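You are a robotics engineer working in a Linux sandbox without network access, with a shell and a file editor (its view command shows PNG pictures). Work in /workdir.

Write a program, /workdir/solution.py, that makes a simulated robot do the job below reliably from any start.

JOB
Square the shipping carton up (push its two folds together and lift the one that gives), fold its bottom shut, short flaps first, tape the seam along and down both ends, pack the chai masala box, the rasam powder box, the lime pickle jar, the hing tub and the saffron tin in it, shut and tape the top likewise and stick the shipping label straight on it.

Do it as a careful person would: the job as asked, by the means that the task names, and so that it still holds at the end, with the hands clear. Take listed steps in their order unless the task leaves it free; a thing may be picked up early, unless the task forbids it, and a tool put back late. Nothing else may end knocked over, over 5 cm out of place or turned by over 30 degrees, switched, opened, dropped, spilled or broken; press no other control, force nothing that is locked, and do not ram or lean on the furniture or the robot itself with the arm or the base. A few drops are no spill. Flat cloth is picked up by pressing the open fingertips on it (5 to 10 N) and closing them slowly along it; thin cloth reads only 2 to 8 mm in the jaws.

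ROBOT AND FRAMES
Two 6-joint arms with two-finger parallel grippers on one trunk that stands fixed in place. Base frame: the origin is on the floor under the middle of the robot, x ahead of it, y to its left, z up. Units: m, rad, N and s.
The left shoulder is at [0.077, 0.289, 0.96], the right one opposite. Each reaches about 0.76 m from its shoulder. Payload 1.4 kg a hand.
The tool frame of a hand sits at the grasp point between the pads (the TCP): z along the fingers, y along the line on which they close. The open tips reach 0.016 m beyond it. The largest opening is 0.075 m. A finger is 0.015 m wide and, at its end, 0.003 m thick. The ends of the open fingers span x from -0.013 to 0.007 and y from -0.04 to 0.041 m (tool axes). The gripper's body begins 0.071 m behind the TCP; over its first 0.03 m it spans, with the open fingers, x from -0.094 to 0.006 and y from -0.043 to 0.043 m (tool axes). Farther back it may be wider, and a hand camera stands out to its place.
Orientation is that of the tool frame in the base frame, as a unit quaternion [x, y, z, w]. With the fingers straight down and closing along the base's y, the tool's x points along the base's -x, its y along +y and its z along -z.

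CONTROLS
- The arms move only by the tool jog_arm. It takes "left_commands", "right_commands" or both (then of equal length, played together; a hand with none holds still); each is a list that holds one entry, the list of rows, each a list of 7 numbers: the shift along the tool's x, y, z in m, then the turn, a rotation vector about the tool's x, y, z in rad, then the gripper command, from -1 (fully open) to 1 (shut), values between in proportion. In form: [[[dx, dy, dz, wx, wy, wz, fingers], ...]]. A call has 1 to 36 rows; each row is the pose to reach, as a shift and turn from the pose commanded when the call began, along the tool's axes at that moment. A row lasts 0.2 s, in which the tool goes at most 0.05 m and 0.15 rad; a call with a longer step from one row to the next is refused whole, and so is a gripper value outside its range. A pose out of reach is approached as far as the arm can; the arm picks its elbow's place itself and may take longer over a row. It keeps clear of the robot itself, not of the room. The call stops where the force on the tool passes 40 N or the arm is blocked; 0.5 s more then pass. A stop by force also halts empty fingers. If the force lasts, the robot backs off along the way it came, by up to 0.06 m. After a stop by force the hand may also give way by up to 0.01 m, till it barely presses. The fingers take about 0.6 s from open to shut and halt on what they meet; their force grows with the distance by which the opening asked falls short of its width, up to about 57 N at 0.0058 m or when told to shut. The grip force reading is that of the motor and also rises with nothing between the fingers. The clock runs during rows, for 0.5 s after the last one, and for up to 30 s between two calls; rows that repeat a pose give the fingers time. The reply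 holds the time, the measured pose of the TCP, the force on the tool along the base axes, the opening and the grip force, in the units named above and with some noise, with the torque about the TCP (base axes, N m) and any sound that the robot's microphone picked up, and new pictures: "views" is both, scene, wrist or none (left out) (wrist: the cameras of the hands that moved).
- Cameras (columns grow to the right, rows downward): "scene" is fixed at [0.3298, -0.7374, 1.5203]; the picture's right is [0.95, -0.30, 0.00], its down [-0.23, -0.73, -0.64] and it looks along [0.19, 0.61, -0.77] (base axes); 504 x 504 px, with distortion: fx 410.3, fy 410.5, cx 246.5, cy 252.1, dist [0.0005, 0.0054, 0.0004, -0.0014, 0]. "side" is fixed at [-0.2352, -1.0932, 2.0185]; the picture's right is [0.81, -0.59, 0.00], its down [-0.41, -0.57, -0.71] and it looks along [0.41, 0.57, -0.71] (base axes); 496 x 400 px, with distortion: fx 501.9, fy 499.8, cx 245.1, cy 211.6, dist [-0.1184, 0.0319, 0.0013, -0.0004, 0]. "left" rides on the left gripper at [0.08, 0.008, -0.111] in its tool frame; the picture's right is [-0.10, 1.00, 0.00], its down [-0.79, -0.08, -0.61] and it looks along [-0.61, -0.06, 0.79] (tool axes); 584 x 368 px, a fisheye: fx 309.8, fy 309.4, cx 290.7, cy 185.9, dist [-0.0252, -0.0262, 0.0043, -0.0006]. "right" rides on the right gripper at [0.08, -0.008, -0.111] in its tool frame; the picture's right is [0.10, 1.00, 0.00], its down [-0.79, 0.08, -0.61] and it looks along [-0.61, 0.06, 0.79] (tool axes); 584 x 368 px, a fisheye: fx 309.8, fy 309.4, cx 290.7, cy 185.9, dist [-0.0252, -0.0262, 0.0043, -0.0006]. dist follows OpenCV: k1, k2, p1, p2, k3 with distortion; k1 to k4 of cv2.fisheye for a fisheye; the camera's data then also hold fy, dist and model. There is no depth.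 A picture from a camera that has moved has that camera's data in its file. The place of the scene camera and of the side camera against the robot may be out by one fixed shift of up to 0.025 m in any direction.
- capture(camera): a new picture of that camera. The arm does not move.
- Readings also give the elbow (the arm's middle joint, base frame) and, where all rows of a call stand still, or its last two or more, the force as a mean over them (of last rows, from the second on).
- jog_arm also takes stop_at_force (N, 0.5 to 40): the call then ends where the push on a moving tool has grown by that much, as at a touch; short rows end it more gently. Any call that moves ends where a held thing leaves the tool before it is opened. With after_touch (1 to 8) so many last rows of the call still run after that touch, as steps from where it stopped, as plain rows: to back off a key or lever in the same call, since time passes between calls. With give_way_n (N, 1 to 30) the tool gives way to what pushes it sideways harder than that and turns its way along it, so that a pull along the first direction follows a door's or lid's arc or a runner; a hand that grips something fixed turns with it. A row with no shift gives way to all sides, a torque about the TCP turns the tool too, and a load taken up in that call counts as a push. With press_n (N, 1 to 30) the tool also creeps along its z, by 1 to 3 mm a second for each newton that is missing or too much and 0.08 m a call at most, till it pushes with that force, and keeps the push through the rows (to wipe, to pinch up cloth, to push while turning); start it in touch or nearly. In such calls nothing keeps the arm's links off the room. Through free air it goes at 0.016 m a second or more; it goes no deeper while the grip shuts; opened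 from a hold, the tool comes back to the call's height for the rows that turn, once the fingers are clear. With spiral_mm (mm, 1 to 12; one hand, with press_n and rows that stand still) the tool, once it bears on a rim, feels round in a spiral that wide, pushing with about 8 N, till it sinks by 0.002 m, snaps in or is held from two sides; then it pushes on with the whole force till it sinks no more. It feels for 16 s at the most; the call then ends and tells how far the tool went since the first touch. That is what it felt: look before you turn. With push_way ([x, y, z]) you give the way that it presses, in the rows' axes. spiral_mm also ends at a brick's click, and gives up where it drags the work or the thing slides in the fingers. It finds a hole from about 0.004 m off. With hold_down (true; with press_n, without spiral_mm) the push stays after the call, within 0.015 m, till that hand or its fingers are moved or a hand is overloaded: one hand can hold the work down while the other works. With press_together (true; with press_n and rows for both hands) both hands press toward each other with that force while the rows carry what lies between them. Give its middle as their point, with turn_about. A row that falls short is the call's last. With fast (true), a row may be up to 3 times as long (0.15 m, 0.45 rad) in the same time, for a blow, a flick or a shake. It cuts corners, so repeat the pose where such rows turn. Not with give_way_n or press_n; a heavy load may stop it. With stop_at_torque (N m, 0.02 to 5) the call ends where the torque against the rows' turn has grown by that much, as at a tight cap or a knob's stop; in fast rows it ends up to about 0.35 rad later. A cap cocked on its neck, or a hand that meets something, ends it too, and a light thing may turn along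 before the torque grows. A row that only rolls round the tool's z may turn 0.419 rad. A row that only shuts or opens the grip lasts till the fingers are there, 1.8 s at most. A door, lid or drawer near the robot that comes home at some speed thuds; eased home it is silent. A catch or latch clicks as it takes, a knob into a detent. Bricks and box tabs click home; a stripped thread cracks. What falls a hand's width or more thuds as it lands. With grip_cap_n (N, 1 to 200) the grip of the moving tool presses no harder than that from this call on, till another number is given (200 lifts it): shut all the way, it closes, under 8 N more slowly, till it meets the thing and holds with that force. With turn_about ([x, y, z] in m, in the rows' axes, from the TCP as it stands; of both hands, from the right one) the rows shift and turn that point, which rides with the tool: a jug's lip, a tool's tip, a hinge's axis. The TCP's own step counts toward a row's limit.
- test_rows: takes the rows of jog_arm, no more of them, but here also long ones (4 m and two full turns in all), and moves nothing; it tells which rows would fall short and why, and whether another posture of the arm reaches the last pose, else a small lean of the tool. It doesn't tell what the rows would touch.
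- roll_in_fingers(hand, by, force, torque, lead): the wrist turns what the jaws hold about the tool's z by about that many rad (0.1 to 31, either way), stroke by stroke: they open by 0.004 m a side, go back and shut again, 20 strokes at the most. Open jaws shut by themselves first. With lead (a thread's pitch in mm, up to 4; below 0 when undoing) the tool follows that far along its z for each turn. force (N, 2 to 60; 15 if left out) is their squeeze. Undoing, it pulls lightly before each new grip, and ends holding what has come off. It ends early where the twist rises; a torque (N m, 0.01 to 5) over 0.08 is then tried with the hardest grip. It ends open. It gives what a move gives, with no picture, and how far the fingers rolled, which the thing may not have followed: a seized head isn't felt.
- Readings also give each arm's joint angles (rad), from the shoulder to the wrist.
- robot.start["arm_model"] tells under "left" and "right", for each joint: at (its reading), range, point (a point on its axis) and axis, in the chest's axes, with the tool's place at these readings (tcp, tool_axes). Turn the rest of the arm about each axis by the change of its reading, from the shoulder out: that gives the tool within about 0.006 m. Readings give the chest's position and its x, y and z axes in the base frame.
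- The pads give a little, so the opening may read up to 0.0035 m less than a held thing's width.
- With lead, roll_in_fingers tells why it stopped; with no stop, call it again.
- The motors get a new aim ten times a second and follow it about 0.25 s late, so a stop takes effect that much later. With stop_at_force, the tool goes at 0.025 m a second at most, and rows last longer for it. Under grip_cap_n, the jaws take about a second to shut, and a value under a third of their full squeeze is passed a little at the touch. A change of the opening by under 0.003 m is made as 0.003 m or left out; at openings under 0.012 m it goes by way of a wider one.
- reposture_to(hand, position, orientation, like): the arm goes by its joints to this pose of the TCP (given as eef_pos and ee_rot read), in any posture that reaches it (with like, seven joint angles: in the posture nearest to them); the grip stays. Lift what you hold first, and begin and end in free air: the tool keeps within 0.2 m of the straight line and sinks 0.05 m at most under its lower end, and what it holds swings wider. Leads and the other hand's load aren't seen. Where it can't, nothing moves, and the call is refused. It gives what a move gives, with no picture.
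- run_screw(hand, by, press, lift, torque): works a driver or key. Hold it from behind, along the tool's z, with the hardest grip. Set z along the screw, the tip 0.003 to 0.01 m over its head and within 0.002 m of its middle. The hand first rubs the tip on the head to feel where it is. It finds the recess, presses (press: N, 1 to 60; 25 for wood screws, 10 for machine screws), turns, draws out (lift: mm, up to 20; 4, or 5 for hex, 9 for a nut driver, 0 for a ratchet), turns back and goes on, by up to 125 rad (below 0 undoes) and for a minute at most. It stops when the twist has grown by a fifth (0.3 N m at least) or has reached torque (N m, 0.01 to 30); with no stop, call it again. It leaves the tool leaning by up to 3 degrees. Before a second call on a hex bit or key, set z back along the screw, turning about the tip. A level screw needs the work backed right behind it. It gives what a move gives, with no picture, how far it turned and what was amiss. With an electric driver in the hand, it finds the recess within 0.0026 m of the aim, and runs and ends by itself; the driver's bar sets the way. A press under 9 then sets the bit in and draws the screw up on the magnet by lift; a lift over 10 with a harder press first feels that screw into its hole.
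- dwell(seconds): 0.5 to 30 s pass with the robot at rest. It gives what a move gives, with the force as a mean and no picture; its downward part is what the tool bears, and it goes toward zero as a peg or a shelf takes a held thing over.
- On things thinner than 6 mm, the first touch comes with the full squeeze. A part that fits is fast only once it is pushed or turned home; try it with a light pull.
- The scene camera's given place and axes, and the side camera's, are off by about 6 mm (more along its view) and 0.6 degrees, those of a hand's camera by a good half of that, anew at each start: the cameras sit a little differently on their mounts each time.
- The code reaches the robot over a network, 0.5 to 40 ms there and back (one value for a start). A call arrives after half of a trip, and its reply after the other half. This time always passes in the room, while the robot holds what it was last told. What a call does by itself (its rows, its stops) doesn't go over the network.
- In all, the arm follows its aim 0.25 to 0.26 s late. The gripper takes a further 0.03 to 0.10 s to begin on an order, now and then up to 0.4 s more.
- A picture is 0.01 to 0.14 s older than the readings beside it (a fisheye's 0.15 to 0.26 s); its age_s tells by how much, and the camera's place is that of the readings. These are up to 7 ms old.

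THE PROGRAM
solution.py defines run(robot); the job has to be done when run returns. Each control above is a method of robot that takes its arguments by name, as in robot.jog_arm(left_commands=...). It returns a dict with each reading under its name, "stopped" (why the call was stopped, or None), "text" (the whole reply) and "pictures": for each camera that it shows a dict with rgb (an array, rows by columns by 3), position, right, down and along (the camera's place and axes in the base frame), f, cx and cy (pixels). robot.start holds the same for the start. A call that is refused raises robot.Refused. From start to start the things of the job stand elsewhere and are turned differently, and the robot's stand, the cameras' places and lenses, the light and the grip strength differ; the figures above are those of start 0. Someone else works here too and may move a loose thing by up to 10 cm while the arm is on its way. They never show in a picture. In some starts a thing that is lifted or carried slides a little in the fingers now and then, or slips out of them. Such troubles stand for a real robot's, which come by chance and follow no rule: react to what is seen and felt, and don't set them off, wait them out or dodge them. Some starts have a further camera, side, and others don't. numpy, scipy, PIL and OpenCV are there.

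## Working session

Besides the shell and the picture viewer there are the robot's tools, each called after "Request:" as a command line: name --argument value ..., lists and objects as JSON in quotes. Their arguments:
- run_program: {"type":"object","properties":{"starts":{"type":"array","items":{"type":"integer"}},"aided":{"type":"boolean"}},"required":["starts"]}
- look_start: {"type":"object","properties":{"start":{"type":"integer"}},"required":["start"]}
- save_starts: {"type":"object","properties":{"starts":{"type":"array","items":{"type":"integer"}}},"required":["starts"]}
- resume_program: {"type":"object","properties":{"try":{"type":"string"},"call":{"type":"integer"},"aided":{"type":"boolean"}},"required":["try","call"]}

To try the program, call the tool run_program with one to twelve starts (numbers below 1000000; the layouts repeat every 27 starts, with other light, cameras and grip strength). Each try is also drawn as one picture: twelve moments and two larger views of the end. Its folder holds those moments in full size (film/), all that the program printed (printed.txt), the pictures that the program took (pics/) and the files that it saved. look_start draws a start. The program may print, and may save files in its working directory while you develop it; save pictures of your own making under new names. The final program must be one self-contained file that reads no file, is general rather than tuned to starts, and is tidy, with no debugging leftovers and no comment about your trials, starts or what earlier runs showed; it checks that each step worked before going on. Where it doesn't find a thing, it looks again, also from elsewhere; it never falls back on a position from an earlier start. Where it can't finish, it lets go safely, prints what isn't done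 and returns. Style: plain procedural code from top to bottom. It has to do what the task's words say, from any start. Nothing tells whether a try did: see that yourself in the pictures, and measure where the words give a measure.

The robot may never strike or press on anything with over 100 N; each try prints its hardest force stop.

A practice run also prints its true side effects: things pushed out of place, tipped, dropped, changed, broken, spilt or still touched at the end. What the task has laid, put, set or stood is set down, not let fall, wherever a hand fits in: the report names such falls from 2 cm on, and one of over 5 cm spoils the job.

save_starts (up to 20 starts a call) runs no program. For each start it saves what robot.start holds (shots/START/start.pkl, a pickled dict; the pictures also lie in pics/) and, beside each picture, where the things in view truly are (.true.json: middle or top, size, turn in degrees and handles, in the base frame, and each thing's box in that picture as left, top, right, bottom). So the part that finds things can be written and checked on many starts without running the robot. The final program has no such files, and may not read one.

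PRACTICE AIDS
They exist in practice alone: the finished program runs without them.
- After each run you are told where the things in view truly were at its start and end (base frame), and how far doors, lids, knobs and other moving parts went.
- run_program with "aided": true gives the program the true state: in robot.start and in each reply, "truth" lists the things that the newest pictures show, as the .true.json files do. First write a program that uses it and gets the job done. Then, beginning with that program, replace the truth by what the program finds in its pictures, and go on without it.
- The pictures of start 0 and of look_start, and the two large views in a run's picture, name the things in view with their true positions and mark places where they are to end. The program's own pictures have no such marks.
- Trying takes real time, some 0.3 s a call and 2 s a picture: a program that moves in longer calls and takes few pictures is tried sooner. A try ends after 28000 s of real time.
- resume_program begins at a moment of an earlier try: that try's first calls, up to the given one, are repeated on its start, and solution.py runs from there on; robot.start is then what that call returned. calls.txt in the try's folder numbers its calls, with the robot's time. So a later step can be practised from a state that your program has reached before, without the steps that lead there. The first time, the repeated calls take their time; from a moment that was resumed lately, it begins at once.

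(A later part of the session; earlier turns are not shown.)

```bash
cd /workdir; cat dev/folding.py; ls runs | tail -60 | tr '\n' ' '
```

```text
from tipping import *
def short_pose(h,c,psi,ph,a,pitch,d=.06,out=0.0,dv=0.0,roll=0):
    """c: middle of the rim"""
    A=rot(Z,psi); s=SIDE[h]; f=deg(ph); n=V(0,s*math.cos(f),math.sin(f)); t=V(0,-s*math.sin(f),math.cos(f))
    return tip(c+A@(V(dv,s*.12,-.004)+t*d+n*(.006+out)), A@lean(-90*s,a,roll)@rot(X,deg(pitch)*s*(1 if roll==0 else -1)))
def long_pose(h,c,psi,side,ph,a,pitch,d=.06,out=0.0,du=0.0,roll=0):
    """side +1: far flap. out>0: outer face, <0: inner face"""
    A=rot(Z,psi); s=SIDE[h]; f=deg(ph); n=V(side*math.cos(f),0,math.sin(f)); t=V(-side*math.sin(f),0,math.cos(f))
    return tip(c+A@(V(side*.085,du,0)+t*d+n*out), A@lean(-90*s,a,roll)@rot(X,deg(pitch)*s*(1 if roll==0 else -1)))
def both(L,**kw): go({h:[s[h] for s in L] for h in HANDS},**kw)
def tube():
    snap('side'); T=things(); snap('scene'); T.update(things())
    l,r=(V(*T[f'shipping carton {n} wall']['centre']) for n in HANDS); c=(l+r)/2+Z*.051
    return c, math.atan2((l-r)[1],(l-r)[0])-math.pi/2
def short_push(h,c,psi,ph,M,d=.06,**k):
    s=SIDE[h]; f=deg(ph); n=rot(Z,psi)@V(0,s*math.cos(f),math.sin(f))
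    return (*short_pose(h,c,psi,ph,d=d,**k),1.0,-n*M/d)
def panel(mid,along,up,length,height):
    return mid+up*height/2, np.column_stack([along,np.cross(up,along),up]), V(length,.004,height)/2
def sides(c,psi,skew=0.0):
    """name: (hinge middle, outward normal, length); skew = short walls' turn against square"""
    v,u=rot(Z,psi)@X,rot(Z,psi)@Y; w,n=rot(Z,psi+skew)@X,rot(Z,psi+skew)@Y
    return {'left':(c+u*.12-Z*.004,n,.17),'right':(c-u*.12-Z*.004,-n,.17),'far':(c+w*.085,v,.24),'near':(c-w*.085,-v,.24)}
def set_tube(c,psi,skew=0.0,**ang):
    G.blocks.pop('carton',None)
    for k,(m,n,L) in sides(c,psi,skew).items():
        f=deg(ang.get(k,0)); al=np.cross(Z,n)
        G.blocks['wall '+k]=panel(m,al,-Z,L,m[2]-TABLE); G.blocks['flap '+k]=panel(m,al,Z*math.cos(f)-n*math.sin(f),L,.085)
def tube():
    snap('side'); T=things(); snap('scene'); T.update(things())
    l,r=(V(*T[f'shipping carton {n} wall']['centre']) for n in HANDS); c=(l+r)/2+Z*.051
    return c, math.atan2((l-r)[1],(l-r)[0])-math.pi/2, deg(T['shipping carton left wall']['now']-90)
def pinch_pose(name,c,psi,skew,ph,extra=0.0,pitch=20,d=.06,dv=0.0,g=1.0,down=0.0):
    m,n,L=sides(c,psi,skew)[name]; s=SIDE[name]; w=np.cross(n,Z)*s
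    B=np.column_stack([w,np.cross(Z,w),Z])
    return (*tip(m+w*dv+rot(w,s*deg(ph))@Z*d, rot(w,s*deg(ph+extra))@B@lean(0,pitch)),g,-Z*down)
def bridge_pose(h,c,psi,up,u=-.072,dv=0.0,pitch=0,a=50,F=0):
    s=SIDE[h]; A=rot(Z,psi); R=A@rot(Y,-deg(pitch))@lean(-90*s,a,180)
    return c+A@V(dv,s*u,up)-R@V(-.013,0,.016),R,1.0,-Z*F
def long_pinch(h,c,psi,ph,extra,a,roll,u,d=.06,g=1.0,down=0.0):
    s=SIDE[h]; A=rot(Z,psi)
    return (*tip(c+A@(V(.087,s*u,0)+rot(Y,-deg(ph))@Z*d),A@rot(Y,-deg(ph+extra))@lean(-90*s,a,roll)),g,-Z*down)
GUN_BALLS=np.array([(x,-.019,0,.017) for x in (-.14,-.11,-.08,-.05,-.02)]+[(.039+.028*math.cos(a),.008+.028*math.sin(a),z,.026) for a in np.arange(6)*1.047 for z in (-.006,.006)]+[(.1415,-.0505,z,.012) for z in (-.018,0,.018)]+[(.105,-.03,z,.018) for z in (-.012,.012)])
def carry_gun(h,g,m=.56):
    G.load[h]=(m,g[1].T@(V(.02,-.005,0)-g[0])); G.point[h]=g[1].T@(ROLLER-g[0]); G.held[h]=np.column_stack([(GUN_BALLS[:,:3]-g[0])@g[1],GUN_BALLS[:,3]])
def unload(h):
    G.load[h]=None; G.point[h]=Z*.016; G.held[h]=np.zeros((0,4))
def long_push(h,c,psi,side,ph,M,a,pitch,d=.06,out=0.0,du=0.0,roll=0):
    f=deg(ph); n=rot(Z,psi)@V(side*math.cos(f),0,math.sin(f))
    return (*long_pose(h,c,psi,side,ph,a,pitch,d,out+.006,du,roll),1.0,-n*M/d)
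def hold_pose(c,psi,u,up,F=0,g=-1.0,a=42,dv=0.0,yaw=0):
    A=rot(Z,psi); return (*tip(c+A@V(dv,u,.002+up),A@lean(-90+yaw,a)),g,-Z*F)
def press_pose(h,c,psi,u,x,z,F=0*Z,g=-1.0,a=42,yaw=0,pitch=0):
    A=rot(Z,psi); s=SIDE[h]; return (*tip(c+A@V(x,u,z),A@rot(Y,-deg(pitch))@lean(-90*s+yaw,a)),g,A@F)
def long_pinch(h,c,psi,ph,extra,a,roll,u,d=.06,g=1.0,down=0.0,side=1):
    s=SIDE[h]; A=rot(Z,psi)
    return (*tip(c+A@(V(.086*side,s*u,0)+rot(Y,-side*deg(ph))@Z*d),A@rot(Y,-side*deg(ph+extra))@lean(-90*s,a,roll)),g,-Z*down)
def do(L,tag,step=.012,**kw):
    go(L,step=step,views='scene',**kw); angles(tag)
    for h in L: report(h)
sw=lambda L:{h:[s[h] for s in L] for h in HANDS}
def tube():
    T={}
    for n in ('side','scene'): snap(n); T.update(things())
    t=T['shipping carton']; psi=deg((t['yaw']+180)%180-90); sk=deg(T['shipping carton left wall']['now']-90) if 'shipping carton left wall' in T else 0
    if all(f'shipping carton {n} wall' in T for n in HANDS):
        l,r=(V(*T[f'shipping carton {n} wall']['centre']) for n in HANDS); return (l+r)/2+Z*.051, math.atan(-(l-r)[0]/(l-r)[1]), sk
    return V(*t['centre'])+Z*.051+rot(Z,psi+sk)@X*.085*(1 if t['yaw']<0 else -1),psi,sk
def crease_short(goal):
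    h='right'; ang={'far':-5}
    for name,e0,pitch in (('right',0,28),('left',15,30)):
        c,psi,sk=tube(); print(c,psi,sk); set_tube(c,psi,sk,**ang); goal=V(*goal[:2],c[2])
        at=lambda ph,ex,k,m=0,**kw: pinch_pose(name,c+(goal-c)*m,psi*(1-m),sk*k,ph,ex,pitch,d=kw.pop('d',.055),**kw)
        travel({h:at(0,e0,1,d=.115)},grip=-1.0)
        do({h:[at(0,e0,1,g=-1),at(0,e0,1,g=0),at(0,e0/2,1,g=.7),at(0,0,1),at(0,0,1),at(0,0,1,1,down=-1),at(0,0,1,1,down=3)]},'pinch',.01,turn=.08)
        do({h:[at(5,10,.8,1,down=5),at(20,14,.4,1,down=6),at(35,14,0,1,down=6),at(45,14,0,1,down=6)]},'45',.01,turn=.08)
        do({h:[at(25,0,0,1,down=1),at(22,0,0,1,g=0),at(22,0,0,1,d=.125,g=0)]},'free',.01,turn=.08)
        ang[name]=22
def fold_short():
    c,psi,sk=tube(); print(c,psi,sk); set_tube(c,psi,0,left=25,right=25,far=-5)
    def at(ph,M=.2,**k):
        s={h:short_push(h,c,psi,ph,M,a=42,pitch=-22,**k) for h in HANDS}
        p,R,g,F=s['right']; s['right']=(*tip(p+R[:,2]*.016,rot(Z,psi)@rot(Y,-deg(4))@lean(90,42,180)),g,F); return s
    travel(at(25,0,out=.04),grip=1.0)
    do(sw([at(25,0),at(35,.1),at(45,.15),at(60),at(75),at(90),at(105),at(80,.05),at(60,0),at(45,0,out=.02)]),'free')
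def fold_long():
    c,psi,sk=tube(); print(c,psi,sk); set_tube(c,psi,0,left=52,right=52,far=-5)
    lp=lambda ph,ex,**k: long_pinch('left',c,psi,ph,ex,70,0,.09,**k)
    travel({'left':lp(0,10,d=.12)},grip=-.6)
    do({'left':[lp(0,10,g=-.6),lp(0,10,g=.2),lp(-2,4,g=.7),lp(-3,0,down=1),lp(-3,0,down=4)]},'pinch')
    br=lambda up,**k: bridge_pose('right',c,psi,up,dv=-.024,pitch=2,a=46,**k)
    do({'right':[br(.085,u=.03),br(.085),br(.05,F=1),br(-.006,F=5)]},'bridge')
    do({'left':[lp(5,10,down=5),lp(25,8,down=6),lp(42,8,down=6)]},'45',turn=.08)
    do({'right':[br(.04),br(.11,u=-.05)]},'unbridge')
    do({'left':[lp(50,8,down=6)]},'58',turn=.08); set_tube(c,psi,0,left=90,right=90,far=58)
    def fp(ph,F,out=0):
        f=deg(ph); A=rot(Z,psi); return (*tip(c+A@V(.085-.05*math.sin(f),-.07,.05*math.cos(f)+.003+out),A@lean(70,45,30)),1.0,A@V(-.3*math.cos(f),0,-1)*F)
    travel({'right':fp(58,0,.04)},grip=1.0)
    do({'right':[fp(58,0),fp(58,4)]},'on')
    p,R=aim('left')
    do({'left':[(p,R,.4,0*Z),(p,R,.4),(p+rot(Z,psi)@V(0,.06,.025),R,.4)]},'left off')
    do({'right':[fp(75,7),fp(90,10),fp(90,13)]},'far shut')
    c0=c; c,psi,sk=tube(); print(c,psi,sk); set_tube(c,psi,0,left=90,right=90,far=90)
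    lp=lambda ph,ex,**k: long_pinch('left',c,psi,ph,ex,78,0,.09,side=-1,**k)
    a=lp(0,0,g=0); off=rot(Z,psi)@V(0,.06,.03)
    travel({'left':(a[0]+off,a[1])},grip=-.3)
    do({'left':[lp(0,5,g=-.3),lp(0,5,g=.4),lp(3,5,g=.7),lp(8,8,down=1),lp(8,8,down=1),lp(25,8,down=2),lp(52,8,down=2)]},'52',turn=.08)
    a=lp(28,0,g=.2)
    do({'left':[lp(28,0),a,(a[0]+off,a[1],.2)]},'free')
    set_tube(c,psi,0,left=90,right=90,far=90,near=28)
    pr=lambda x,z,F=0*Z: press_pose('left',c,psi,.06,x,z,F,a=54)
    travel({'left':pr(-.04,.11)},grip=-1.0)
    do({'left':[pr(-.04,.066),pr(-.02,.066,V(2,0,-1)),pr(0,.055,V(3,0,-3)),pr(.004,.04,V(3,0,-4)),pr(.004,.02,V(2,0,-7)),pr(0,.002,V(0,0,-12)),pr(0,.002,V(0,0,-18))]},'shut')
    do({'right':[fp(90,0,.01),fp(90,0,.06)]},'right off')
class Flap:
    """poses for one flap"""
    def __init__(s,name,c,psi,skew,tilt,off=0.0):
        s.m,s.n,L=sides(c,psi,skew)[name]; s.k=np.cross(s.n,Z); s.tilt=tilt
        s.way=s.k*np.sign(s.k@rot(Z,psi)@(X if name in HANDS else -Y)); s.m=s.m-s.way*off
    def at(s,ph,th,w=0.0,d=.055,M=0.0,down=0.0,up=0.0,tilt=None,g=None):
        R=rot(s.k,deg(th))@lean(math.degrees(math.atan2(s.way[1],s.way[0])),s.tilt if tilt is None else tilt)
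        F=rot(s.k,deg(ph)); p=s.m+F@Z*d-rot(s.k,deg(th))@s.n*max(0,w/2-.002)+Z*up
        return (*tip(p,R),1-w/.0375 if g is None else g,-F@s.n*M/d-Z*down)
def fold_flap(h,f,f2,last,M,e0=0,bend=47,extra=12,between_=None,tilt2=None,edge=.003):
    travel({h:f.at(0,e0,d=.115)},grip=-.6)
    go({h:[f.at(0,e0,g=-.6),f.at(0,e0/2,g=.3),f.at(0,0,g=.7),f.at(0,0),f.at(0,0)]},step=.012,turn=.08); report(h,'pinch')
    if G.r[h+'_grasp_force']<30: fingers(h,.7); fingers(h,1.0); report(h,'again')
    f=f2
    go({h:[f.at(0,0,down=3)]},step=.01,turn=.08)
    if between_: between_(0)
    do({h:[f.at(5,5+extra*.7,down=5),f.at(20,20+extra,down=6),f.at(bend-10,bend-10+extra,down=6)]},'bent',.01,turn=.08)
    if between_: between_(1)
    b=bend+8; t2=f.tilt if tilt2 is None else tilt2
    do({h:[f.at(bend,bend+extra,down=5),f.at(b,b,M=M*.7,down=1),f.at(b,b-12,.018,M=M*.7),f.at(b+3,b-30,.034,M=M*.7,up=edge/2),f.at(b+7,0,.052,M=M*.7,up=edge,tilt=t2)]},'rolled',.01,turn=.1)
    do({h:[f.at(75,0,.058,M=M*.85,up=edge,tilt=t2,d=.052),f.at(last,0,.058,M=M,up=edge,tilt=t2,d=.05),f.at(last,0,.058,M=M,up=edge,tilt=t2,d=.05,down=1)]},'down')
    do({h:[f.at(70,0,.058,M=M*.4,up=edge,tilt=t2),f.at(50,0,.058,up=edge,tilt=t2,d=.06),f.at(50,0,.058,up=.07,tilt=t2,d=.06)]},'free',.02)
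def close_flaps(goal):
    ang={'far':-5}
    for name,e0,pitch in (('right',0,28),('left',15,30)):
        c,psi,sk=tube(); print(c,psi,sk); set_tube(c,psi,sk,**ang)
        fold_flap('right',Flap(name,c,psi,sk,pitch),Flap(name,V(*goal[:2],c[2]),0,sk*.5,pitch),102,.22,e0)
        ang[name]=52
    c,psi,sk=tube(); print(c,psi,sk); set_tube(c,psi,0,**ang); ckpt('short')
    br=lambda up,u=-.067,**k: bridge_pose('right',c,psi,up,u,dv=-.026,pitch=2,a=47,**k)
    def bridge(i):
        if i==0:
            travel({'right':br(.09,-.05)},grip=1.0); do({'right':[br(.08,-.075),br(.05,-.072,F=1),br(-.006,F=5)]},'bridge')
        else: do({'right':[br(.04),br(.11,u=-.05)]},'unbridge')
    f=Flap('far',c,psi,0,70,.09); fold_flap('left',f,f,90,.4,bend=52,extra=8,between_=bridge,tilt2=58,edge=.007)
    c,psi,sk=tube(); print(c,psi,sk); set_tube(c,psi,0,left=90,right=90,far=48); ckpt('far')
    f=Flap('near',c,psi,0,78,.09); fold_flap('left',f,f,90,.4,bend=50,extra=8,tilt2=58,edge=.007)
def close_long():
    c,psi,sk=tube(); print(c,psi,sk); set_tube(c,psi,0,left=52,right=52,far=-5)
    br=lambda up,u=-.067,**k: bridge_pose('right',c,psi,up,u,dv=-.026,pitch=2,a=47,**k)
    def bridge(i):
        if i==0:
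            do({'right':[br(.09,.03),br(.08,-.075),br(.05,-.072,F=1),br(-.006,F=5)]},'bridge')
        else: do({'right':[br(.04),br(.11,u=-.05)]},'unbridge')
    f=Flap('far',c,psi,0,70,.09); fold_flap('left',f,f,90,.4,bend=52,extra=8,between_=bridge,tilt2=58,edge=.007)
    c,psi,sk=tube(); print(c,psi,sk); set_tube(c,psi,0,left=90,right=90,far=48); ckpt('far')
    f=Flap('near',c,psi,0,78,.09); fold_flap('left',f,f,90,.4,bend=52,extra=8,tilt2=58,edge=.007)
def pinch(h,f,e0=0):
    travel({h:f.at(0,e0,d=.115)},grip=-.6)
    go({h:[f.at(0,e0,g=-.6),f.at(0,e0/2,g=.3),f.at(0,0,g=.7),f.at(0,0),f.at(0,0)]},step=.012,turn=.08); report(h,'pinch')
    if G.r[h+'_grasp_force']<30: fingers(h,.7); fingers(h,1.0); report(h,'again')
def close_long():
    c,psi,sk=tube(); print(c,psi,sk); set_tube(c,psi,0,left=52,right=52,far=-5); A=rot(Z,psi)
    br=lambda up,u=-.067,**k: bridge_pose('right',c,psi,up,u,dv=-.026,pitch=2,a=47,**k)
    f=Flap('far',c,psi,0,70,.09); h='left'
    pinch(h,f); go({h:[f.at(0,0,down=3)]})
    do({'right':[br(.09,.03),br(.08,-.075),br(.05,-.072,F=1),br(-.006,F=5)]},'bridge')
    do({h:[f.at(5,11,down=5),f.at(20,28,down=6),f.at(40,45,down=5)]},'bent',.01,turn=.08)
    do({'right':[br(.04),br(.11,u=-.05)]},'unbridge')
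    do({h:[f.at(55,57,down=4),f.at(70,70,down=4)]},'70',.01,turn=.08); set_tube(c,psi,0,left=90,right=90,far=70)
    def fp(ph,F,out=0):
        a=deg(ph); return (*tip(c+A@V(.085-.058*math.sin(a),-.035,.058*math.cos(a)+.003+out),A@lean(70,40,20)),1.0,-A@V(math.cos(a),0,math.sin(a))*F)
    print(rate('right',[fp(70,0,.04),fp(90,0)],first=22))
    travel({'right':fp(70,0,.04)},grip=1.0)
    do({'right':[fp(72,0),fp(76,7)]},'on')
    p,R=aim(h)
    do({h:[(p,R,.65,0*Z),(p,R,.65),(p,R,.65),(p+A@V(0,.06,.008),R,.65)]},'left off')
    do({'right':[fp(90,10),fp(90,18)]},'far shut')
    c,psi,sk=tube(); print(c,psi,sk); set_tube(c,psi,0,left=90,right=90,far=90); ckpt('far')
    f=Flap('near',c,psi,0,78,.09); pinch(h,f); M=.4; edge=.007; t2=56; b=62
    do({h:[f.at(5,11,down=3),f.at(20,28,down=4),f.at(45,50,down=4),f.at(b,b,M=M*.7)]},'bent',.01,turn=.08)
    do({h:[f.at(b,b-12,.018,M=M*.7),f.at(b+3,b-30,.034,M=M*.7,up=edge/2),f.at(b+7,0,.06,M=M*.8,up=edge,tilt=t2)]},'rolled',.01,turn=.1)
    do({h:[f.at(80,0,.075,M=M,up=edge,tilt=t2,d=.05),press_pose(h,c,psi,.085,0,.003,-Z*16,a=t2),press_pose(h,c,psi,.085,0,.003,-Z*18,a=t2)]},'down')
    do({'right':[fp(90,0,.01),fp(90,0,.06)]},'right off')
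def close_long():
    c,psi,sk=tube(); print(c,psi,sk); set_tube(c,psi,0,left=52,right=52,far=-5); A=rot(Z,psi)
    br=lambda up,u=-.067,dv=-.026,a=47,**k: bridge_pose('right',c,psi,up,u,dv=dv,pitch=2,a=a,**k)
    f=Flap('far',c,psi,0,70,.09); h='left'
    pinch(h,f); go({h:[f.at(0,0,down=3)]})
    do({'right':[br(.09,.03),br(.08,-.075),br(.05,-.072,F=1),br(-.006,F=5)]},'bridge')
    do({h:[f.at(5,11,down=5),f.at(20,28,down=6),f.at(40,45,down=5)]},'bent',.01,turn=.08)
    do({'right':[br(.04),br(.11,u=-.03)]},'unbridge')
    do({h:[f.at(55,57,down=4),f.at(72,72,down=4)]},'70',.01,turn=.08)
    a=f.at(38,38,g=.3)
    do({h:[f.at(38,38),a,(a[0]+A@V(0,.06,.03),a[1],.3)]},'free',.01,turn=.1); set_tube(c,psi,0,left=90,right=90,far=38); ckpt('far')
    f=Flap('near',c,psi,0,78,.09); pinch(h,f)
    do({h:[f.at(5,11,down=3),f.at(20,28,down=4),f.at(45,50,down=4),f.at(68,68,down=4)]},'bent',.01,turn=.08)
    bar=lambda up,F=0,dv=.008: br(up,-.025,dv,50,F=F)
    do({'right':[bar(.11,0,.015),bar(.075,0,.015),bar(.05,3,.015),bar(.025,6),bar(.018,9)]},'bar')
    p,R=aim(h)
    do({h:[(p,R,.65,0*Z),(p,R,.65),(p,R,.65),(p+A@V(0,.06,.008),R,.65)]},'left off')
    do({'right':[bar(0,12,.003),bar(-.002,15,.003)]},'down'); set_tube(c,psi,0,left=90,right=90,far=90,near=90)
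    c1,psi1,sk=tube(); print(c1,psi1,sk)
    pr=lambda z,F=0: press_pose(h,c1,psi1,.085,0,z,-Z*F,a=54)
    travel({h:pr(.04)},grip=-1.0)
    do({h:[pr(.004),pr(.002,18)]},'hold')
    do({'right':[bar(.01),bar(.1)]},'right off')
def close_long():
    c,psi,sk=tube(); print(c,psi,sk); set_tube(c,psi,0,left=52,right=52,far=-5); A=rot(Z,psi)
    br=lambda up,u=-.067,dv=-.026,a=47,**k: bridge_pose('right',c,psi,up,u,dv=dv,pitch=2,a=a,**k)
    bar=lambda up,dv,F=0: br(up,-.025,dv,50,F=F)
    f=Flap('far',c,psi,0,70,.09); h='left'
    pinch(h,f); go({h:[f.at(0,0,down=3)]})
    do({'right':[br(.09,.03),br(.08,-.075),br(.05,-.072,F=1),br(-.006,F=5)]},'bridge')
    do({h:[f.at(5,11,down=5),f.at(20,28,down=6),f.at(40,45,down=5)]},'bent',.01,turn=.08)
    do({'right':[br(.04),br(.09,u=-.04)]},'unbridge')
    do({h:[f.at(55,57,down=4),f.at(64,64,down=4)],'right':[bar(.08,0),bar(.07,.031)]},'64',.01,turn=.08); settle('right')
    def leave():
        p,R=aim(h); do({h:[(p,R,.65,0*Z),(p,R,.65),(p,R,.65),(p+A@V(0,.06,.012),R,.65)]},'left off')
    do({'right':[bar(.04,.031,1),bar(.03,.031,6)]},'bar'); leave()
    do({'right':[bar(.01,.033,8),bar(.002,.036,10)]},'far shut')
    c,psi,sk=tube(); print(c,psi,sk); set_tube(c,psi,0,left=90,right=90,far=90); ckpt('far')
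    f=Flap('near',c,psi,0,78,.09); pinch(h,f)
    do({h:[f.at(5,11,down=3),f.at(20,28,down=4),f.at(50,55,down=4)]},'bent',.01,turn=.08)
    do({'right':[bar(.04,.036,2),bar(.085,.036),bar(.08,.002)]},'lifted'); go({h:[f.at(64,64,down=4)]},step=.01,turn=.08); settle('right')
    do({'right':[bar(.055,.002,1),bar(.04,.002,5),bar(.03,.002,11)]},'bar'); leave()
    do({'right':[bar(.01,0,14),bar(0,0,16)]},'down'); set_tube(c,psi,0,left=90,right=90,far=90,near=90)
    c1,psi1,sk=tube(); print(c1,psi1,sk)
    pr=lambda z,F=0: press_pose(h,c1,psi1,.085,0,z,-Z*F,a=54)
    travel({h:pr(.04)},grip=-1.0)
    do({h:[pr(.004),pr(.002,18)]},'hold')
    do({'right':[bar(.01,0),bar(.1,0)]},'right off')

def tube():
    T={}
    for n in ('side','scene'): snap(n); T.update(things())
    t=T['shipping carton']; yaw=deg(t['yaw']); sk=deg(T['shipping carton left wall']['now']-90) if 'shipping carton left wall' in T else 0
    psi=(yaw+math.pi)%math.pi-math.pi/2
    if all(f'shipping carton {n} wall' in T for n in HANDS):
        l,r=(V(*T[f'shipping carton {n} wall']['centre']) for n in HANDS); return (l+r)/2+Z*.051, math.atan(-(l-r)[0]/(l-r)[1]), sk
    return V(*t['centre'])+Z*.051-rot(Z,psi+sk)@X*.086,psi,sk
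019_start5 020_start5 021_start5 022_start5 023_start5 024_start5 025_start5 026_start5 027_start5 028_start5 029_start5 030_start5 031_start5 032_start5 033_start5 034_start5 035_start1 035_start14 035_start5 036_start5 037_start5 038_start5 039_start5 040_start5 041_start5 042_start5 043_start5 044_start5 045_start5 046_start5 047_start5 048_start5 049_start5 050_start5 051_start5 052_start5 053_start5 054_start5 055_start5 056_start5 057_start5 058_start5 059_start5 060_start5 061_start5 062_start5 063_start5 064_start5 065_start5 066_start5 067_start5 068_start5 069_start5 070_start5 071_start5 072_start5 073_start5 074_start5 075_start5 076_start5 
```

```bash
cd /workdir; ls shots/5 shots/5/pics; python3 -c "
import json
d=json.load(open([__import__('glob').glob('shots/5/pics/*scene*.true.json')][0][0]))
print(json.dumps(d)[:5000])
"
```

```text
shots/5:
pics
start.pkl

shots/5/pics:
000_left.json
000_left.png
000_left.true.json
000_right.json
000_right.png
000_right.true.json
000_scene.json
000_scene.png
000_scene.true.json
000_side.json
000_side.png
000_side.true.json
{"time_s": 0.0, "things": [{"name": "shipping carton", "centre": [0.478, -0.105, 0.742], "size": [0.24, 0.101, 0.004], "yaw": -90.0, "tilt": 0, "foot_top_z": [0.74, 0.743]}, {"name": "chai masala box", "centre": [0.479, 0.19, 0.777], "size": [0.056, 0.034, 0.075], "yaw": -68.0, "tilt": 0, "foot_top_z": [0.74, 0.815], "box": [153, 158, 184, 200]}, {"name": "shipping carton inside", "top": [0.433, -0.105, 0.828], "size": [0.228, 0.158], "yaw": -90.0}, {"name": "rasam powder box", "centre": [0.333, 0.112, 0.777], "size": [0.056, 0.034, 0.075], "yaw": 81.0, "tilt": 0, "foot_top_z": [0.74, 0.815], "box": [120, 221, 130, 232]}, {"name": "lime pickle jar", "centre": [0.588, 0.282, 0.775], "size": [0.052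, 0.052, 0.07], "yaw": -138.0, "tilt": 0, "foot_top_z": [0.74, 0.81], "box": [181, 122, 205, 157]}, {"name": "hing tub", "centre": [0.658, 0.027, 0.771], "size": [0.04, 0.04, 0.062], "yaw": -71.0, "tilt": 0, "foot_top_z": [0.74, 0.802], "box": [263, 184, 283, 214]}, {"name": "saffron tin", "centre": [0.469, 0.352, 0.758], "size": [0.046, 0.046, 0.036], "yaw": 96.0, "tilt": 0, "foot_top_z": [0.74, 0.776], "box": [130, 133, 149, 156]}, {"name": "shipping label", "centre": [0.603, 0.14, 0.815], "size": [0.076, 0.114, 0.0], "yaw": -90.0, "tilt": 0, "foot_top_z": [0.814, 0.816], "box": [196, 143, 257, 182]}, {"name": "shipping carton left bottom flap", "centre": [0.388, -0.07, 0.749], "handles": [[0.353, -0.097, 0.75]], "moves": "turns", "axis": [0.0, -1.0, 0.03], "pivot": [0.431, -0.07, 0.749], "now": 0.0, "shut_open": [90.0, 0.0], "box": [147, 251, 220, 330]}, {"name": "shipping carton front bottom flap", "centre": [0.384, -0.105, 0.742], "handles": [[0.349, -0.066, 0.742]], "moves": "turns", "axis": [0.0, 1.0, 0.0], "pivot": [0.427, -0.105, 0.742], "now": 0.0, "shut_open": [90.0, 0.0], "box": [145, 269, 219, 362]}, {"name": "shipping carton left wall", "centre": [0.478, -0.07, 0.749], "moves": "turns", "axis": [-1.0, 0.0, 0.0], "pivot": [0.478, -0.155, 0.75], "now": 2.0, "shut_open": [90.0, 0.0], "box": [183, 233, 262, 311]}, {"name": "shipping carton back bottom flap", "centre": [0.384, -0.275, 0.752], "handles": [[0.349, -0.314, 0.752]], "moves": "turns", "axis": [0.0, -1.0, 0.0], "pivot": [0.427, -0.275, 0.752], "now": 0.0, "shut_open": [90.0, 0.0], "box": [179, 313, 284, 445]}, {"name": "shipping carton right bottom flap", "centre": [0.388, -0.31, 0.745], "handles": [[0.353, -0.283, 0.744]], "moves": "turns", "axis": [0.0, 1.0, -0.03], "pivot": [0.431, -0.31, 0.745], "now":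 -0.0, "shut_open": [90.0, 0.0], "box": [241, 420, 283, 445]}, {"name": "shipping carton back wall", "centre": [0.478, -0.275, 0.752], "moves": "turns", "axis": [-1.0, 0.0, 0.0], "pivot": [0.478, -0.395, 0.75], "now": 178.0, "shut_open": [90.0, 0.0], "box": [218, 289, 334, 422]}, {"name": "label feeder", "centre": [0.629, 0.14, 0.777], "size": [0.12, 0.118, 0.075], "yaw": -90.0, "tilt": 0, "foot_top_z": [0.74, 0.815], "box": [203, 135, 272, 204]}, {"name": "shipping carton left top flap", "centre": [0.568, -0.07, 0.749], "handles": [[0.603, -0.07, 0.749]], "moves": "turns", "axis": [0.0, 1.0, -0.03], "pivot": [0.525, -0.07, 0.749], "now": 0.0, "shut_open": [90.0, 0.0], "box": [223, 219, 297, 289]}]}
```

```bash
cd /workdir; for r in 021 036 044 049 050; do echo "#### $r"; cat runs/${r}_start5/solution.py; done
```

```text
#### 021
import sys; sys.path.insert(0, '/workdir/dev')
from dbg import *
def run(robot):
    restore(robot,'020_start5','s75')
    f=G.flat; A=rot(Z,f[2]); W=lambda x,y,z: V(f[0],f[1],TABLE)+A@V(x,y,z)
    RL=rot(Y,deg(-12))@lean(-90,15,-90); RR=rot(Y,deg(-5))@lean(90,-8,90); hz=.001
    RR2=lean(80,27,80); RL2=rot(Y,deg(-15))@lean(-90,30,-90)
    def at(t,ph,b,sl=0,sr=0):
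        B=V(0,b,.004); u=V(0,math.cos(deg(ph)),math.sin(deg(ph))); a=deg(180-t+ph); w=V(0,math.cos(a),math.sin(a)); n=V(0,w[2],-w[1])
        pl=B+.24*u+sl*w+n*0.007 if sl else B+.243*u-Z*.004
        pr=B+(.17-sr)*w-n*0.007*min(1,t/60)+w*0.003*max(0,1-t/60)
        k=np.clip((t-15)/60,0,1)
        return {'left':tip(W(*pl),between((X,RL),(X,RL2),np.clip((t-45)/40,0,1))[1]),'right':tip(W(*pr),between((X,RR),(X,RR2),k)[1])}
    def path(L,F,down=0):
        S=[at(*x) for x in L]; d=unit(S[-1]['left'][0]-S[-1]['right'][0])
        go({h:[s[h] for s in S] for h in HANDS},step=0.012,push={'left':-F*d-Z*down,'right':F*d},views='scene')
        tl,tr=[pose(h)[0]+pose(h)[1][:,2]*.016 for h in HANDS]
        angles(f'{L[-1]} AC {np.linalg.norm(tl-tr):.3f} aim {np.linalg.norm(S[-1]["left"][0]+S[-1]["left"][1][:,2]*.016-S[-1]["right"][0]-S[-1]["right"][1][:,2]*.016):.3f}')
    RL2=rot(Y,deg(-30))@lean(-90,35,-90); RR2=rot(Y,deg(-12))@lean(90,27,90)
    path([(85,5,-.06,0.012,.012),(100,20,-.05,.012,.012)],3)
    path([(110,30,-.04,0.012,.012),(120,38,-.02,.012,.012)],3)
    path([(135,50,0,0.012,.012),(150,62,.02,.012,.012)],3)
    snap('side'); dwell(3)
    for h in HANDS: report(h)
    path([(135,50,0,0.012,.012),(120,38,-.02,.012,.012),(100,20,-.05,0.012,.012),(90,0,-.06,.012,.012)],0)
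    go({'left':[(aim('left')[0]+V(0,.04,.02),RL2)],'right':[(aim('right')[0]+V(0,-.11,.04),RR2)]},views='scene'); angles('free')
    dwell(10); snap('side'); angles('free')
    dwell(30); snap('side'); angles('free')
    ckpt('sq')
#### 036
import sys; sys.path.insert(0, '/workdir/dev')
from folding import *
def run(robot):
    restore(robot,'021_start5','sq'); world5()
    G.blocks['carton']=block((.476,-.126,.825),deg(2),(.272,.3,.17))
    travel({'left': (V(0.3, 0.2, 1.05), lean(-20, 35))})
    raise_by_flap('right',V(.609,-.147,.745),deg(2),.183,.16,V(.335,-.2,.74),0,55,45,28,-10,-90)
    c,psi=tube(); print(c,psi); ckpt('stand')
    G.blocks['carton']=block(c-Z*.051,psi,(.19,.31,.272))
    at=lambda ph,M=.3,**k:{h:short_push(h,c,psi,ph,M,a=42,pitch=-22,dv=-.02*SIDE[h],**k) for h in HANDS}
    def run(L,tag,**kw):
        both(L,step=.01,views='scene',**kw); angles(tag)
        for h in HANDS: report(h)
    travel(at(0,0,out=.05),grip=1.0); run([at(0,0,out=.02)],'near')
    run([at(0,0),at(5,.15),at(15),at(30)],'30')
    run([at(45),at(60)],'60')
    run([at(75),at(90)],'90')
    run([at(90,0,out=.02),at(80,0,out=.06)],'free')
    run([at(60,0),at(90),at(105),at(120)],'120')
    run([at(105,.1),at(90,0),at(80,0,out=.06)],'free')
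    run([at(60,0),at(90,.1),at(105),at(120),at(135,d=.055)],'135')
    run([at(105,.1),at(90,0),at(80,0,out=.06)],'free')
    dwell(5); snap('side'); angles('free')
    ckpt('short')
#### 044
import sys; sys.path.insert(0, '/workdir/dev')
from folding import *
def run(robot):
    restore(robot,'036_start5','stand'); world5()
    crease_short(V(.44,-.14,0)); ckpt('crease')
    fold_short(); ckpt('short')
    fold_long(); print(tube()); ckpt('shut')
#### 049
import sys; sys.path.insert(0, '/workdir/dev')
from folding import *
def run(robot):
    restore(robot,'044_start5','short'); world5()
    close_long(); print(tube()); ckpt('shut')
#### 050
import sys; sys.path.insert(0, '/workdir/dev')
from folding import *
def run(robot):
    restore(robot,'049_start5','shut'); world5()
    dwell(.5)
    for h in HANDS: resync(h)
    c,psi=V(.4488,-.1338,.927),.0698; set_tube(c,psi,0,left=90,right=90,far=90,near=90)
    pr=lambda z,F=0: press_pose('left',c,psi,.085,0,z,-Z*F,a=54)
    do({'left':[pr(.008,4),pr(.004,8),pr(.002,10),pr(.002,12)]},'hold')
    h='right'
    o=(V(.488,-.522,.769),rot(Z,deg(10))); g=grasp(-.05,15,0)
    travel({h:on(o,g,Z*.1)},grip=-0.3)
    go({h:[on(o,g,Z*.04)]}); settle(h); go({h:[on(o,g)]},step=.015); settle(h)
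    fingers(h,1.0); report(h,'grip')
    carry_gun(h,g)
    go({h:[on(o,g,Z*.02)]*2},step=.01)
    o=(V(.52,-.56,.769),rot(Z,deg(40)))
    go({h:[on(o,g,Z*.02)]*2},step=.02,turn=.08); report(h,'turned')
    go({h:[on(o,g,Z*.004)]},step=.01); unload(h); go({h:[on(o,g)]*2}); fingers(h,-.3)
    go({h:[on(o,g,Z*.08)]},views='scene'); gunrep('put')
    t=things()['red tape gun']; o=(V(*t['centre'])+V(.001,.004,0),rot(Z,deg(t['yaw'])))
    G.blocks['gun']=block(o[0],deg(t['yaw']),(.307,.125,.058))
    g=grasp(-.052,30,1)
    travel({h:on(o,g,Z*.1)}); print(G.q[h])
    go({h:[on(o,g,Z*.04)]}); settle(h); go({h:[on(o,g)]},step=.015); settle(h)
    fingers(h,1.0); report(h,'grip'); G.blocks.pop('gun')
    carry_gun(h,g); G.g=g
    go({h:[on(o,g,Z*.05)]*2},step=.01,views='scene'); report(h,'lift'); gunrep('lift')
    A=rot(Z,psi); s=A@Y
    travel({h:on(gun(c+A@V(0,-.17,-.05),s,85),g)},pace=.08,views='both'); report(h,'up'); gunrep('up'); angles('up')
    print(gun(c+A@V(0,-.17,-.05),s,85))
    G.box=(c,psi)
    ckpt('gun')
```

```bash
cd /workdir; for r in 067 070 071 073 074 075 076; do echo "#### $r"; cat runs/${r}_start5/solution.py; done
```

```text
#### 067
import sys; sys.path.insert(0, '/workdir/dev')
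from taping import *
def centre():
    T={}
    for n in ('side','scene'): snap(n); T.update(things())
    l,r=(V(*T[f'shipping carton {n} wall']['centre']) for n in HANDS); c=(l+r)/2; psi=math.atan(-(l-r)[0]/(l-r)[1]); print(c,psi)
    return c,psi
def run(robot):
    restore(robot,'062_start5','down'); c,psi=G.box; set_tube(c,psi,0,left=90,right=90,far=90,near=90)
    A=rot(Z,psi); P=c-Z*.051+A@V(-.012,0,-.036); F=10
    at=lambda p,A,th,gap=0.0,F=0: {h:clamp_pose(h,p,A,th,gap,F,1.0) for h in HANDS}
    def run(S,tag,**kw):
        go({h:[s[h] for s in S] for h in HANDS},views='scene',**kw); angles(tag)
        for h in HANDS: report(h)
    travel(at(P,A,0,.03),grip=1.0); settle(*HANDS)
    run([at(P,A,0,.004),at(P,A,0,.004,2),at(P,A,0,.004,F/2),at(P,A,0,.004,F),at(P,A,0,.004,F)],'clamped',step=.008)
    A=np.eye(3); Q=lambda x,z: V(x,-.13,TABLE+z)
    run([at(Q(.43,.14),A,0,.004,F)],'up',step=.008)
    run([at(Q(.43,.175),A,0,.004,F)]*6,'lifted',step=.008)
    run([at(Q(.43,.175),A,45,.004,F)]*3,'45',step=.008)
    run([at(Q(.43,.175),A,85,.004,F)]*3,'85',step=.008)
    run([at(Q(.43,.13),A,85,.004,F),at(Q(.45,.11),A,85,.004,F),at(Q(.45,.085),A,85,.004,F)],'down',step=.008)
    run([at(Q(.45,.085),A,85,.004,F/2),at(Q(.45,.085),A,85,.004),at(Q(.45,.1),A,85,.035)],'free',step=.008)
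    G.box=centre(); ckpt('up')
#### 070
import sys; sys.path.insert(0, '/workdir/dev')
from packing import *
def run(robot):
    restore(robot,'067_start5','up'); c,psi=G.box; c=c+Z*.051
    if robot: anchor('left'); anchor('right')
    for n in ('chai','rasam','jar','hing','saf'): G.blocks.pop(n)
    set_tube(c,psi)
    where={'chai masala box':((.479,.19),-68),'rasam powder box':((.322,.137),82),'lime pickle jar':((.588,.282),0),'hing tub':((.658,.027),0),'saffron tin':((.469,.352),0)}
    for n,(p,y) in where.items(): set_good(n,p,deg(y))
    plan=[('hing tub',.03,-.088,-80,45),('saffron tin',-.027,-.086,-95,45),('lime pickle jar',0,-.033,-72,30),('chai masala box',.03,.078,-100,8),('rasam powder box',-.03,.078,-80,8)]
    if robot: travel({'right':(V(.33,-.42,1.0),lean(-10,25))})
    for n,v,u,hd,t in plan:
        p,y=where[n]; y=deg(y); L=picks(n,p,y,(t-5,t,t+5,t+10))
        if not GOODS[n][3]: L=[e for e in L if e[3]<.04] or L
        print(n,np.round(L[:3],3)); _,phd,pt,w,_,_=L[0]
        if robot: pick(n,p,y,phd,pt,w)
        else: G.blocks.pop(n); G.held['left']=good_balls(n,lean(phd,pt),y)
        way=entry(n,c,psi,v,u,hd,int(np.clip(pt,t-5,t+2))); print([np.round(rate('left',[e],('table',),w+.012),3).tolist() for e in way])
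        if robot: put(n,way,w); angles(n,(n,'shipping carton'))
        unload('left'); set_good(n,way[-1][0],y+deg(hd-phd)+psi,TABLE+.008)
    if robot: travel({'left':(V(.35,.2,1.0),lean(-20,25))},views='scene'); fingers('left',-1,grip_cap_n=200); G.box=(c,psi); ckpt('packed')
if __name__=='__main__': run(None)
#### 071
import sys; sys.path.insert(0, '/workdir/dev')
from packing import *
def fold_top():
    c,psi,sk=tube(); print(c,psi,sk); set_tube(c,psi,0)
    def at(ph,M=.2,**k):
        s={h:short_push(h,c,psi,ph,M,a=42,pitch=-22,**k) for h in HANDS}
        p,R,g,F=s['right']; s['right']=(*tip(p+R[:,2]*.016,rot(Z,psi)@rot(Y,-deg(4))@lean(90,42,180)),g,F); return s
    L=[at(0,0),at(5,.15),at(15,.25),at(30,.25),at(45,.2),at(60),at(75),at(90),at(100),at(80,.05),at(60,0),at(45,0,out=.02)]
    for h in HANDS: print(h,[np.round(rate(h,[s[h]],first=22),2).tolist() for s in [at(0,0,out=.04)]+L])
    travel(at(0,0,out=.04),grip=1.0)
    do(sw(L[:4]),'30'); do(sw(L[4:]),'free')
def run(robot):
    restore(robot,'070_start5','packed')
    for n in GOODS: G.blocks.pop(n)
    fold_top(); ckpt('tshort')
    close_long(); ckpt('tshut')
#### 073
import sys; sys.path.insert(0, '/workdir/dev')
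from packing import *
def run(robot):
    restore(robot,'071_start5','tshut'); h='right'
    c,psi,_=tube(); S=Seam(c,psi); at=S.roller; set_tube(c,psi,0,left=90,right=90,far=90,near=90)
    o=(V(.53,-.56,.769),rot(Z,deg(39))); g=grasp(-.052,30,1); G.o=o
    travel({h:on(o,g,Z*.1)},grip=-.3,views='both')
    go({h:[on(o,g,Z*.04)]}); settle(h); snap('right'); go({h:[on(o,g)]},step=.015); settle(h)
    fingers(h,1.0); report(h,'grip'); G.blocks.pop('gun')
    carry_gun(h,g,.36); G.g=g
    go({h:[on(o,g,Z*.05)]*2},step=.01,views='both'); gunerr('lift')
    travel({h:at(-.17,.03,85)},pace=.08); settle(h); snap('scene'); gunerr('up')
    go({h:[at(-.10,.04,85)]},step=.02); settle(h); snap('scene'); gunerr('hover')
    roll(S,[at(-.10,.014,85),at(-.10,.014,85,0,5),at(-.10,.014,85,0,10),at(-.10,.014,85,0,10),at(-.01,.014,85,2,10)],'tack',views='scene'); gunerr()
    roll(S,[at(-.01,.014,85,0,4),at(-.01,.02,85),at(-.02,.06,85),at(-.1,.09,85),at(-.17,.06,85)],'off',.02,views='scene'); gunerr()
    pr=lambda z,F=0: press_pose('left',c,psi,.085,0,z,-Z*F,a=54)
    do({'left':[pr(.002,5),pr(.004),pr(.06)]},'left off')
    G.box=(c,psi); ckpt('ttack')
    tgt=c+S.A@V(0,-.17,.06)
    travel({'left':peek('left',tgt,c+S.A@V(0,.05,.13))}); settle('left'); snap('left'); gunerr('left')
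    S=turn_box(S,(.44,-.11),deg(56)); G.box=(S.c,S.psi); gunerr(); ckpt('tturned')
#### 074
import sys; sys.path.insert(0, '/workdir/dev')
from packing import *
def run(robot):
    restore(robot,'073_start5','tturned'); snap('right'); c,psi,_=tube(); print(c,psi); S=Seam(c,psi); gunfix(); carry_gun('right',G.g,.36); W=9;N=12
    at=S.roller; set_tube(S.c,S.psi,0,left=90,right=90,far=90,near=90)
    go({'left':[S.stop(.03),S.stop(.04,0,.05)],'right':[at(-.155,-.06,85)]*2},step=.015); 
    travel({'left':S.pad(.03)},grip=-1.0); settle('left','right'); G.point['left']=V(0,-.0375,.016)
    go({'left':[S.pad(.002),S.pad(0,N/2),S.pad(0,N),S.pad(0,N)]},step=.01); report('left'); pad=S.pad
    c,psi,_=tube(); S=Seam(c,psi); at=S.roller; S.pad=pad; print(c,psi)
    def both(R,L,tag,**kw):
        go({'right':R,'left':L},step=.008,turn=.08,**kw); print(f'[{G.n}]',tag,(S.where()*1000).round(0),G.r['right_force'])
    both([at(-.138,-.06,85),at(-.134,-.06,85,1)]+[at(-.134,-.06,85,W*k) for k in (.4,.7,1,1)],[S.pad(0,N)]*2+[S.pad(0,N,-W*k*.35) for k in (.4,.7,1,1)],'on wall')
    roll(S,[at(-.134,-.018,82,W,-1)],'wall')
    both([at(-.134,-.016,82,W/2),at(-.136,-.012,80),at(-.14,-.008,80)],[S.pad(0,N,-W*.17),S.pad(0,N)],'ease')
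    roll(S,[at(-.138,.024,74),at(-.095,.024,74),at(-.095,.014,74,0,5),at(-.095,.014,74,0,10),at(-.07,.014,72,1,10),at(0,.014,65,1,10)],'corner')
    roll(S,[at(.05,.014,55,1,10),at(.114,.014,42,1,10)],'top',views='scene'); gunerr()
    roll(S,[at(.114,.014,42,0,4),at(.116,.02,40),at(.145,.018,40,v=-.004),at(.145,-.02,40,v=-.008)],'over',views='both'); gunerr()
    both([at(.134,-.02,40,-W*k,v=-.008) for k in (.1,.4,.7,1,1)],[S.pad(0,N,W*k*.35) for k in (.1,.4,.7,1,1)],'on wall 2')
    roll(S,[at(.134,-.065,40,-W,1,v=-.008)],'down',views='scene'); angles()
    both([at(.134,-.062,40,-W/2),at(.136,-.062,40),at(.145,-.062,40)],[S.pad(0,N,W*.17),S.pad(0,N)],'ease')
    roll(S,[at(.16,-.05,50),at(.16,.09,70)],'off',.015)
    go({'left':[S.pad(0,N/2),S.pad(),S.pad(.04)]},step=.02); G.point['left']=Z*.016; travel({'left':(V(.42,.2,1.0),lean(-30,45))},grip=-1.0)
    roll(S,[at(0,.06,70),at(-.15,.05,70)],'back',.02,views='scene')
    gun_down(G.o); travel({'right':(V(.33,-.55,.95),lean(-40,25))})
    L=V(.603,.14,.815)
    for cp in (V(.45,.14,.88),V(.52,.14,.95),V(.54,.28,.84)):
        e=peek('left',L,cp)
        if e: travel({'left':e}); snap('left')
    travel({'left':(V(.42,.2,1.0),lean(-30,45))}); G.box=tube()[:2]; print(things().get('shipping label')); ckpt('ttaped')
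#### 075
import sys; sys.path.insert(0, '/workdir/dev')
from packing import *
def lab(tag):
    T=things(); t=T.get('shipping label'); print('  ',tag,t and {k:t[k] for k in t if k not in('name','box')},[ (n,T[n]['centre']) for n in T if 'feeder' in n or ('label' in n and n!='shipping label')])
def run(robot):
    restore(robot,'074_start5','ttaped'); c,psi=G.box; A=rot(Z,psi); h='left'; set_tube(c,psi,0,left=90,right=90,far=90,near=90)
    L=V(.603,.14,.815); P=L-X*.037; R=lean(0,78,90)
    travel({h:tip(P-X*.05+Z*.004,R)},grip=.35); settle(h); snap('left')
    go({h:[tip(P,R)]},step=.008); settle(h); snap('left'); lab('at')
    fingers(h,1.0,views='both'); report(h,'pinch'); lab('pinch'); ckpt('pinched')
    go({h:[tip(P-X*.02+Z*.012,R)]},step=.005,views='both'); report(h,'up1'); lab('up1')
    go({h:[tip(P-X*.06+Z*.04,R)]},step=.008,views='both'); report(h,'up2'); lab('up2')
    go({h:[tip(P-X*.1+Z*.09,R)]},step=.015,views='both'); report(h,'up3'); lab('up3'); snap('side')
    R=lean(math.degrees(psi)-90,76,90); Q=c+A@V(0,.06,.05)
    travel({h:tip(Q,R)},views='both'); report(h,'over'); lab('over'); snap('side'); ckpt('lover')
#### 076
import sys; sys.path.insert(0, '/workdir/dev')
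from packing import *
def lab(tag):
    T=things(); t=T.get('shipping label')
    if t: c,psi=G.box; print('  ',tag,(rot(Z,psi).T@(V(*t['centre'])-c)*1000).round(0),'yaw',round(t['yaw']-math.degrees(psi)+180,1),'tilt',t['tilt'],t['foot_top_z'],T.get('shipping carton',{}).get('centre'))
def run(robot):
    restore(robot,'075_start5','lover'); c,psi=G.box; A=rot(Z,psi); h='left'; hd=math.degrees(psi)
    v=.042
    at=lambda u,z,t=72,g=1.0: tip(c+A@V(v,u,z),lean(hd-90,t,90),g)
    pr=lambda u,z,F=0,dv=0: (*tip(c+A@V(v+dv,u,z),lean(hd-10,25,-80)),1.0,-Z*F)
    print(rate('right',[pr(-.04,.002),pr(.045,.002)],first=22))
    def step(W,tag,s=.008,views='both'): go(W,step=s,views=views); lab(tag); [report(k) for k in W]
    step({h:[at(.05,.09,76),at(.02,.085,76)]},'hover',.015); settle(h)
    step({h:[at(.02,.055,76)]},'touch')
    step({h:[at(.028,.04,76),at(.035,.022,74)]},'mid')
    step({h:[at(.037,.01)]},'flat')
    travel({'right':pr(-.04,.05)},grip=1.0); settle('right')
    step({'right':[pr(-.04,.002),pr(-.04,.002,8),pr(-.04,.002,8)]},'press'); ckpt('lpress')
    step({h:[at(.037,.012,g=.75)]*3},'open')
    step({h:[at(.055,.014,g=.75)]},'back1',.005)
    step({h:[at(.08,.018,g=.75)]},'back2',.005)
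    step({h:[at(.14,.04,g=.75)]},'back3',.015)
    step({'right':[pr(-.04,.002,6),pr(.0,.002,6)]},'wipe',views='scene')
    step({'right':[pr(.047,.002,6)]},'wipe',views='scene')
    step({'right':[pr(.047,.002),pr(.047,.06)]},'off',views='scene'); ckpt('label')
```

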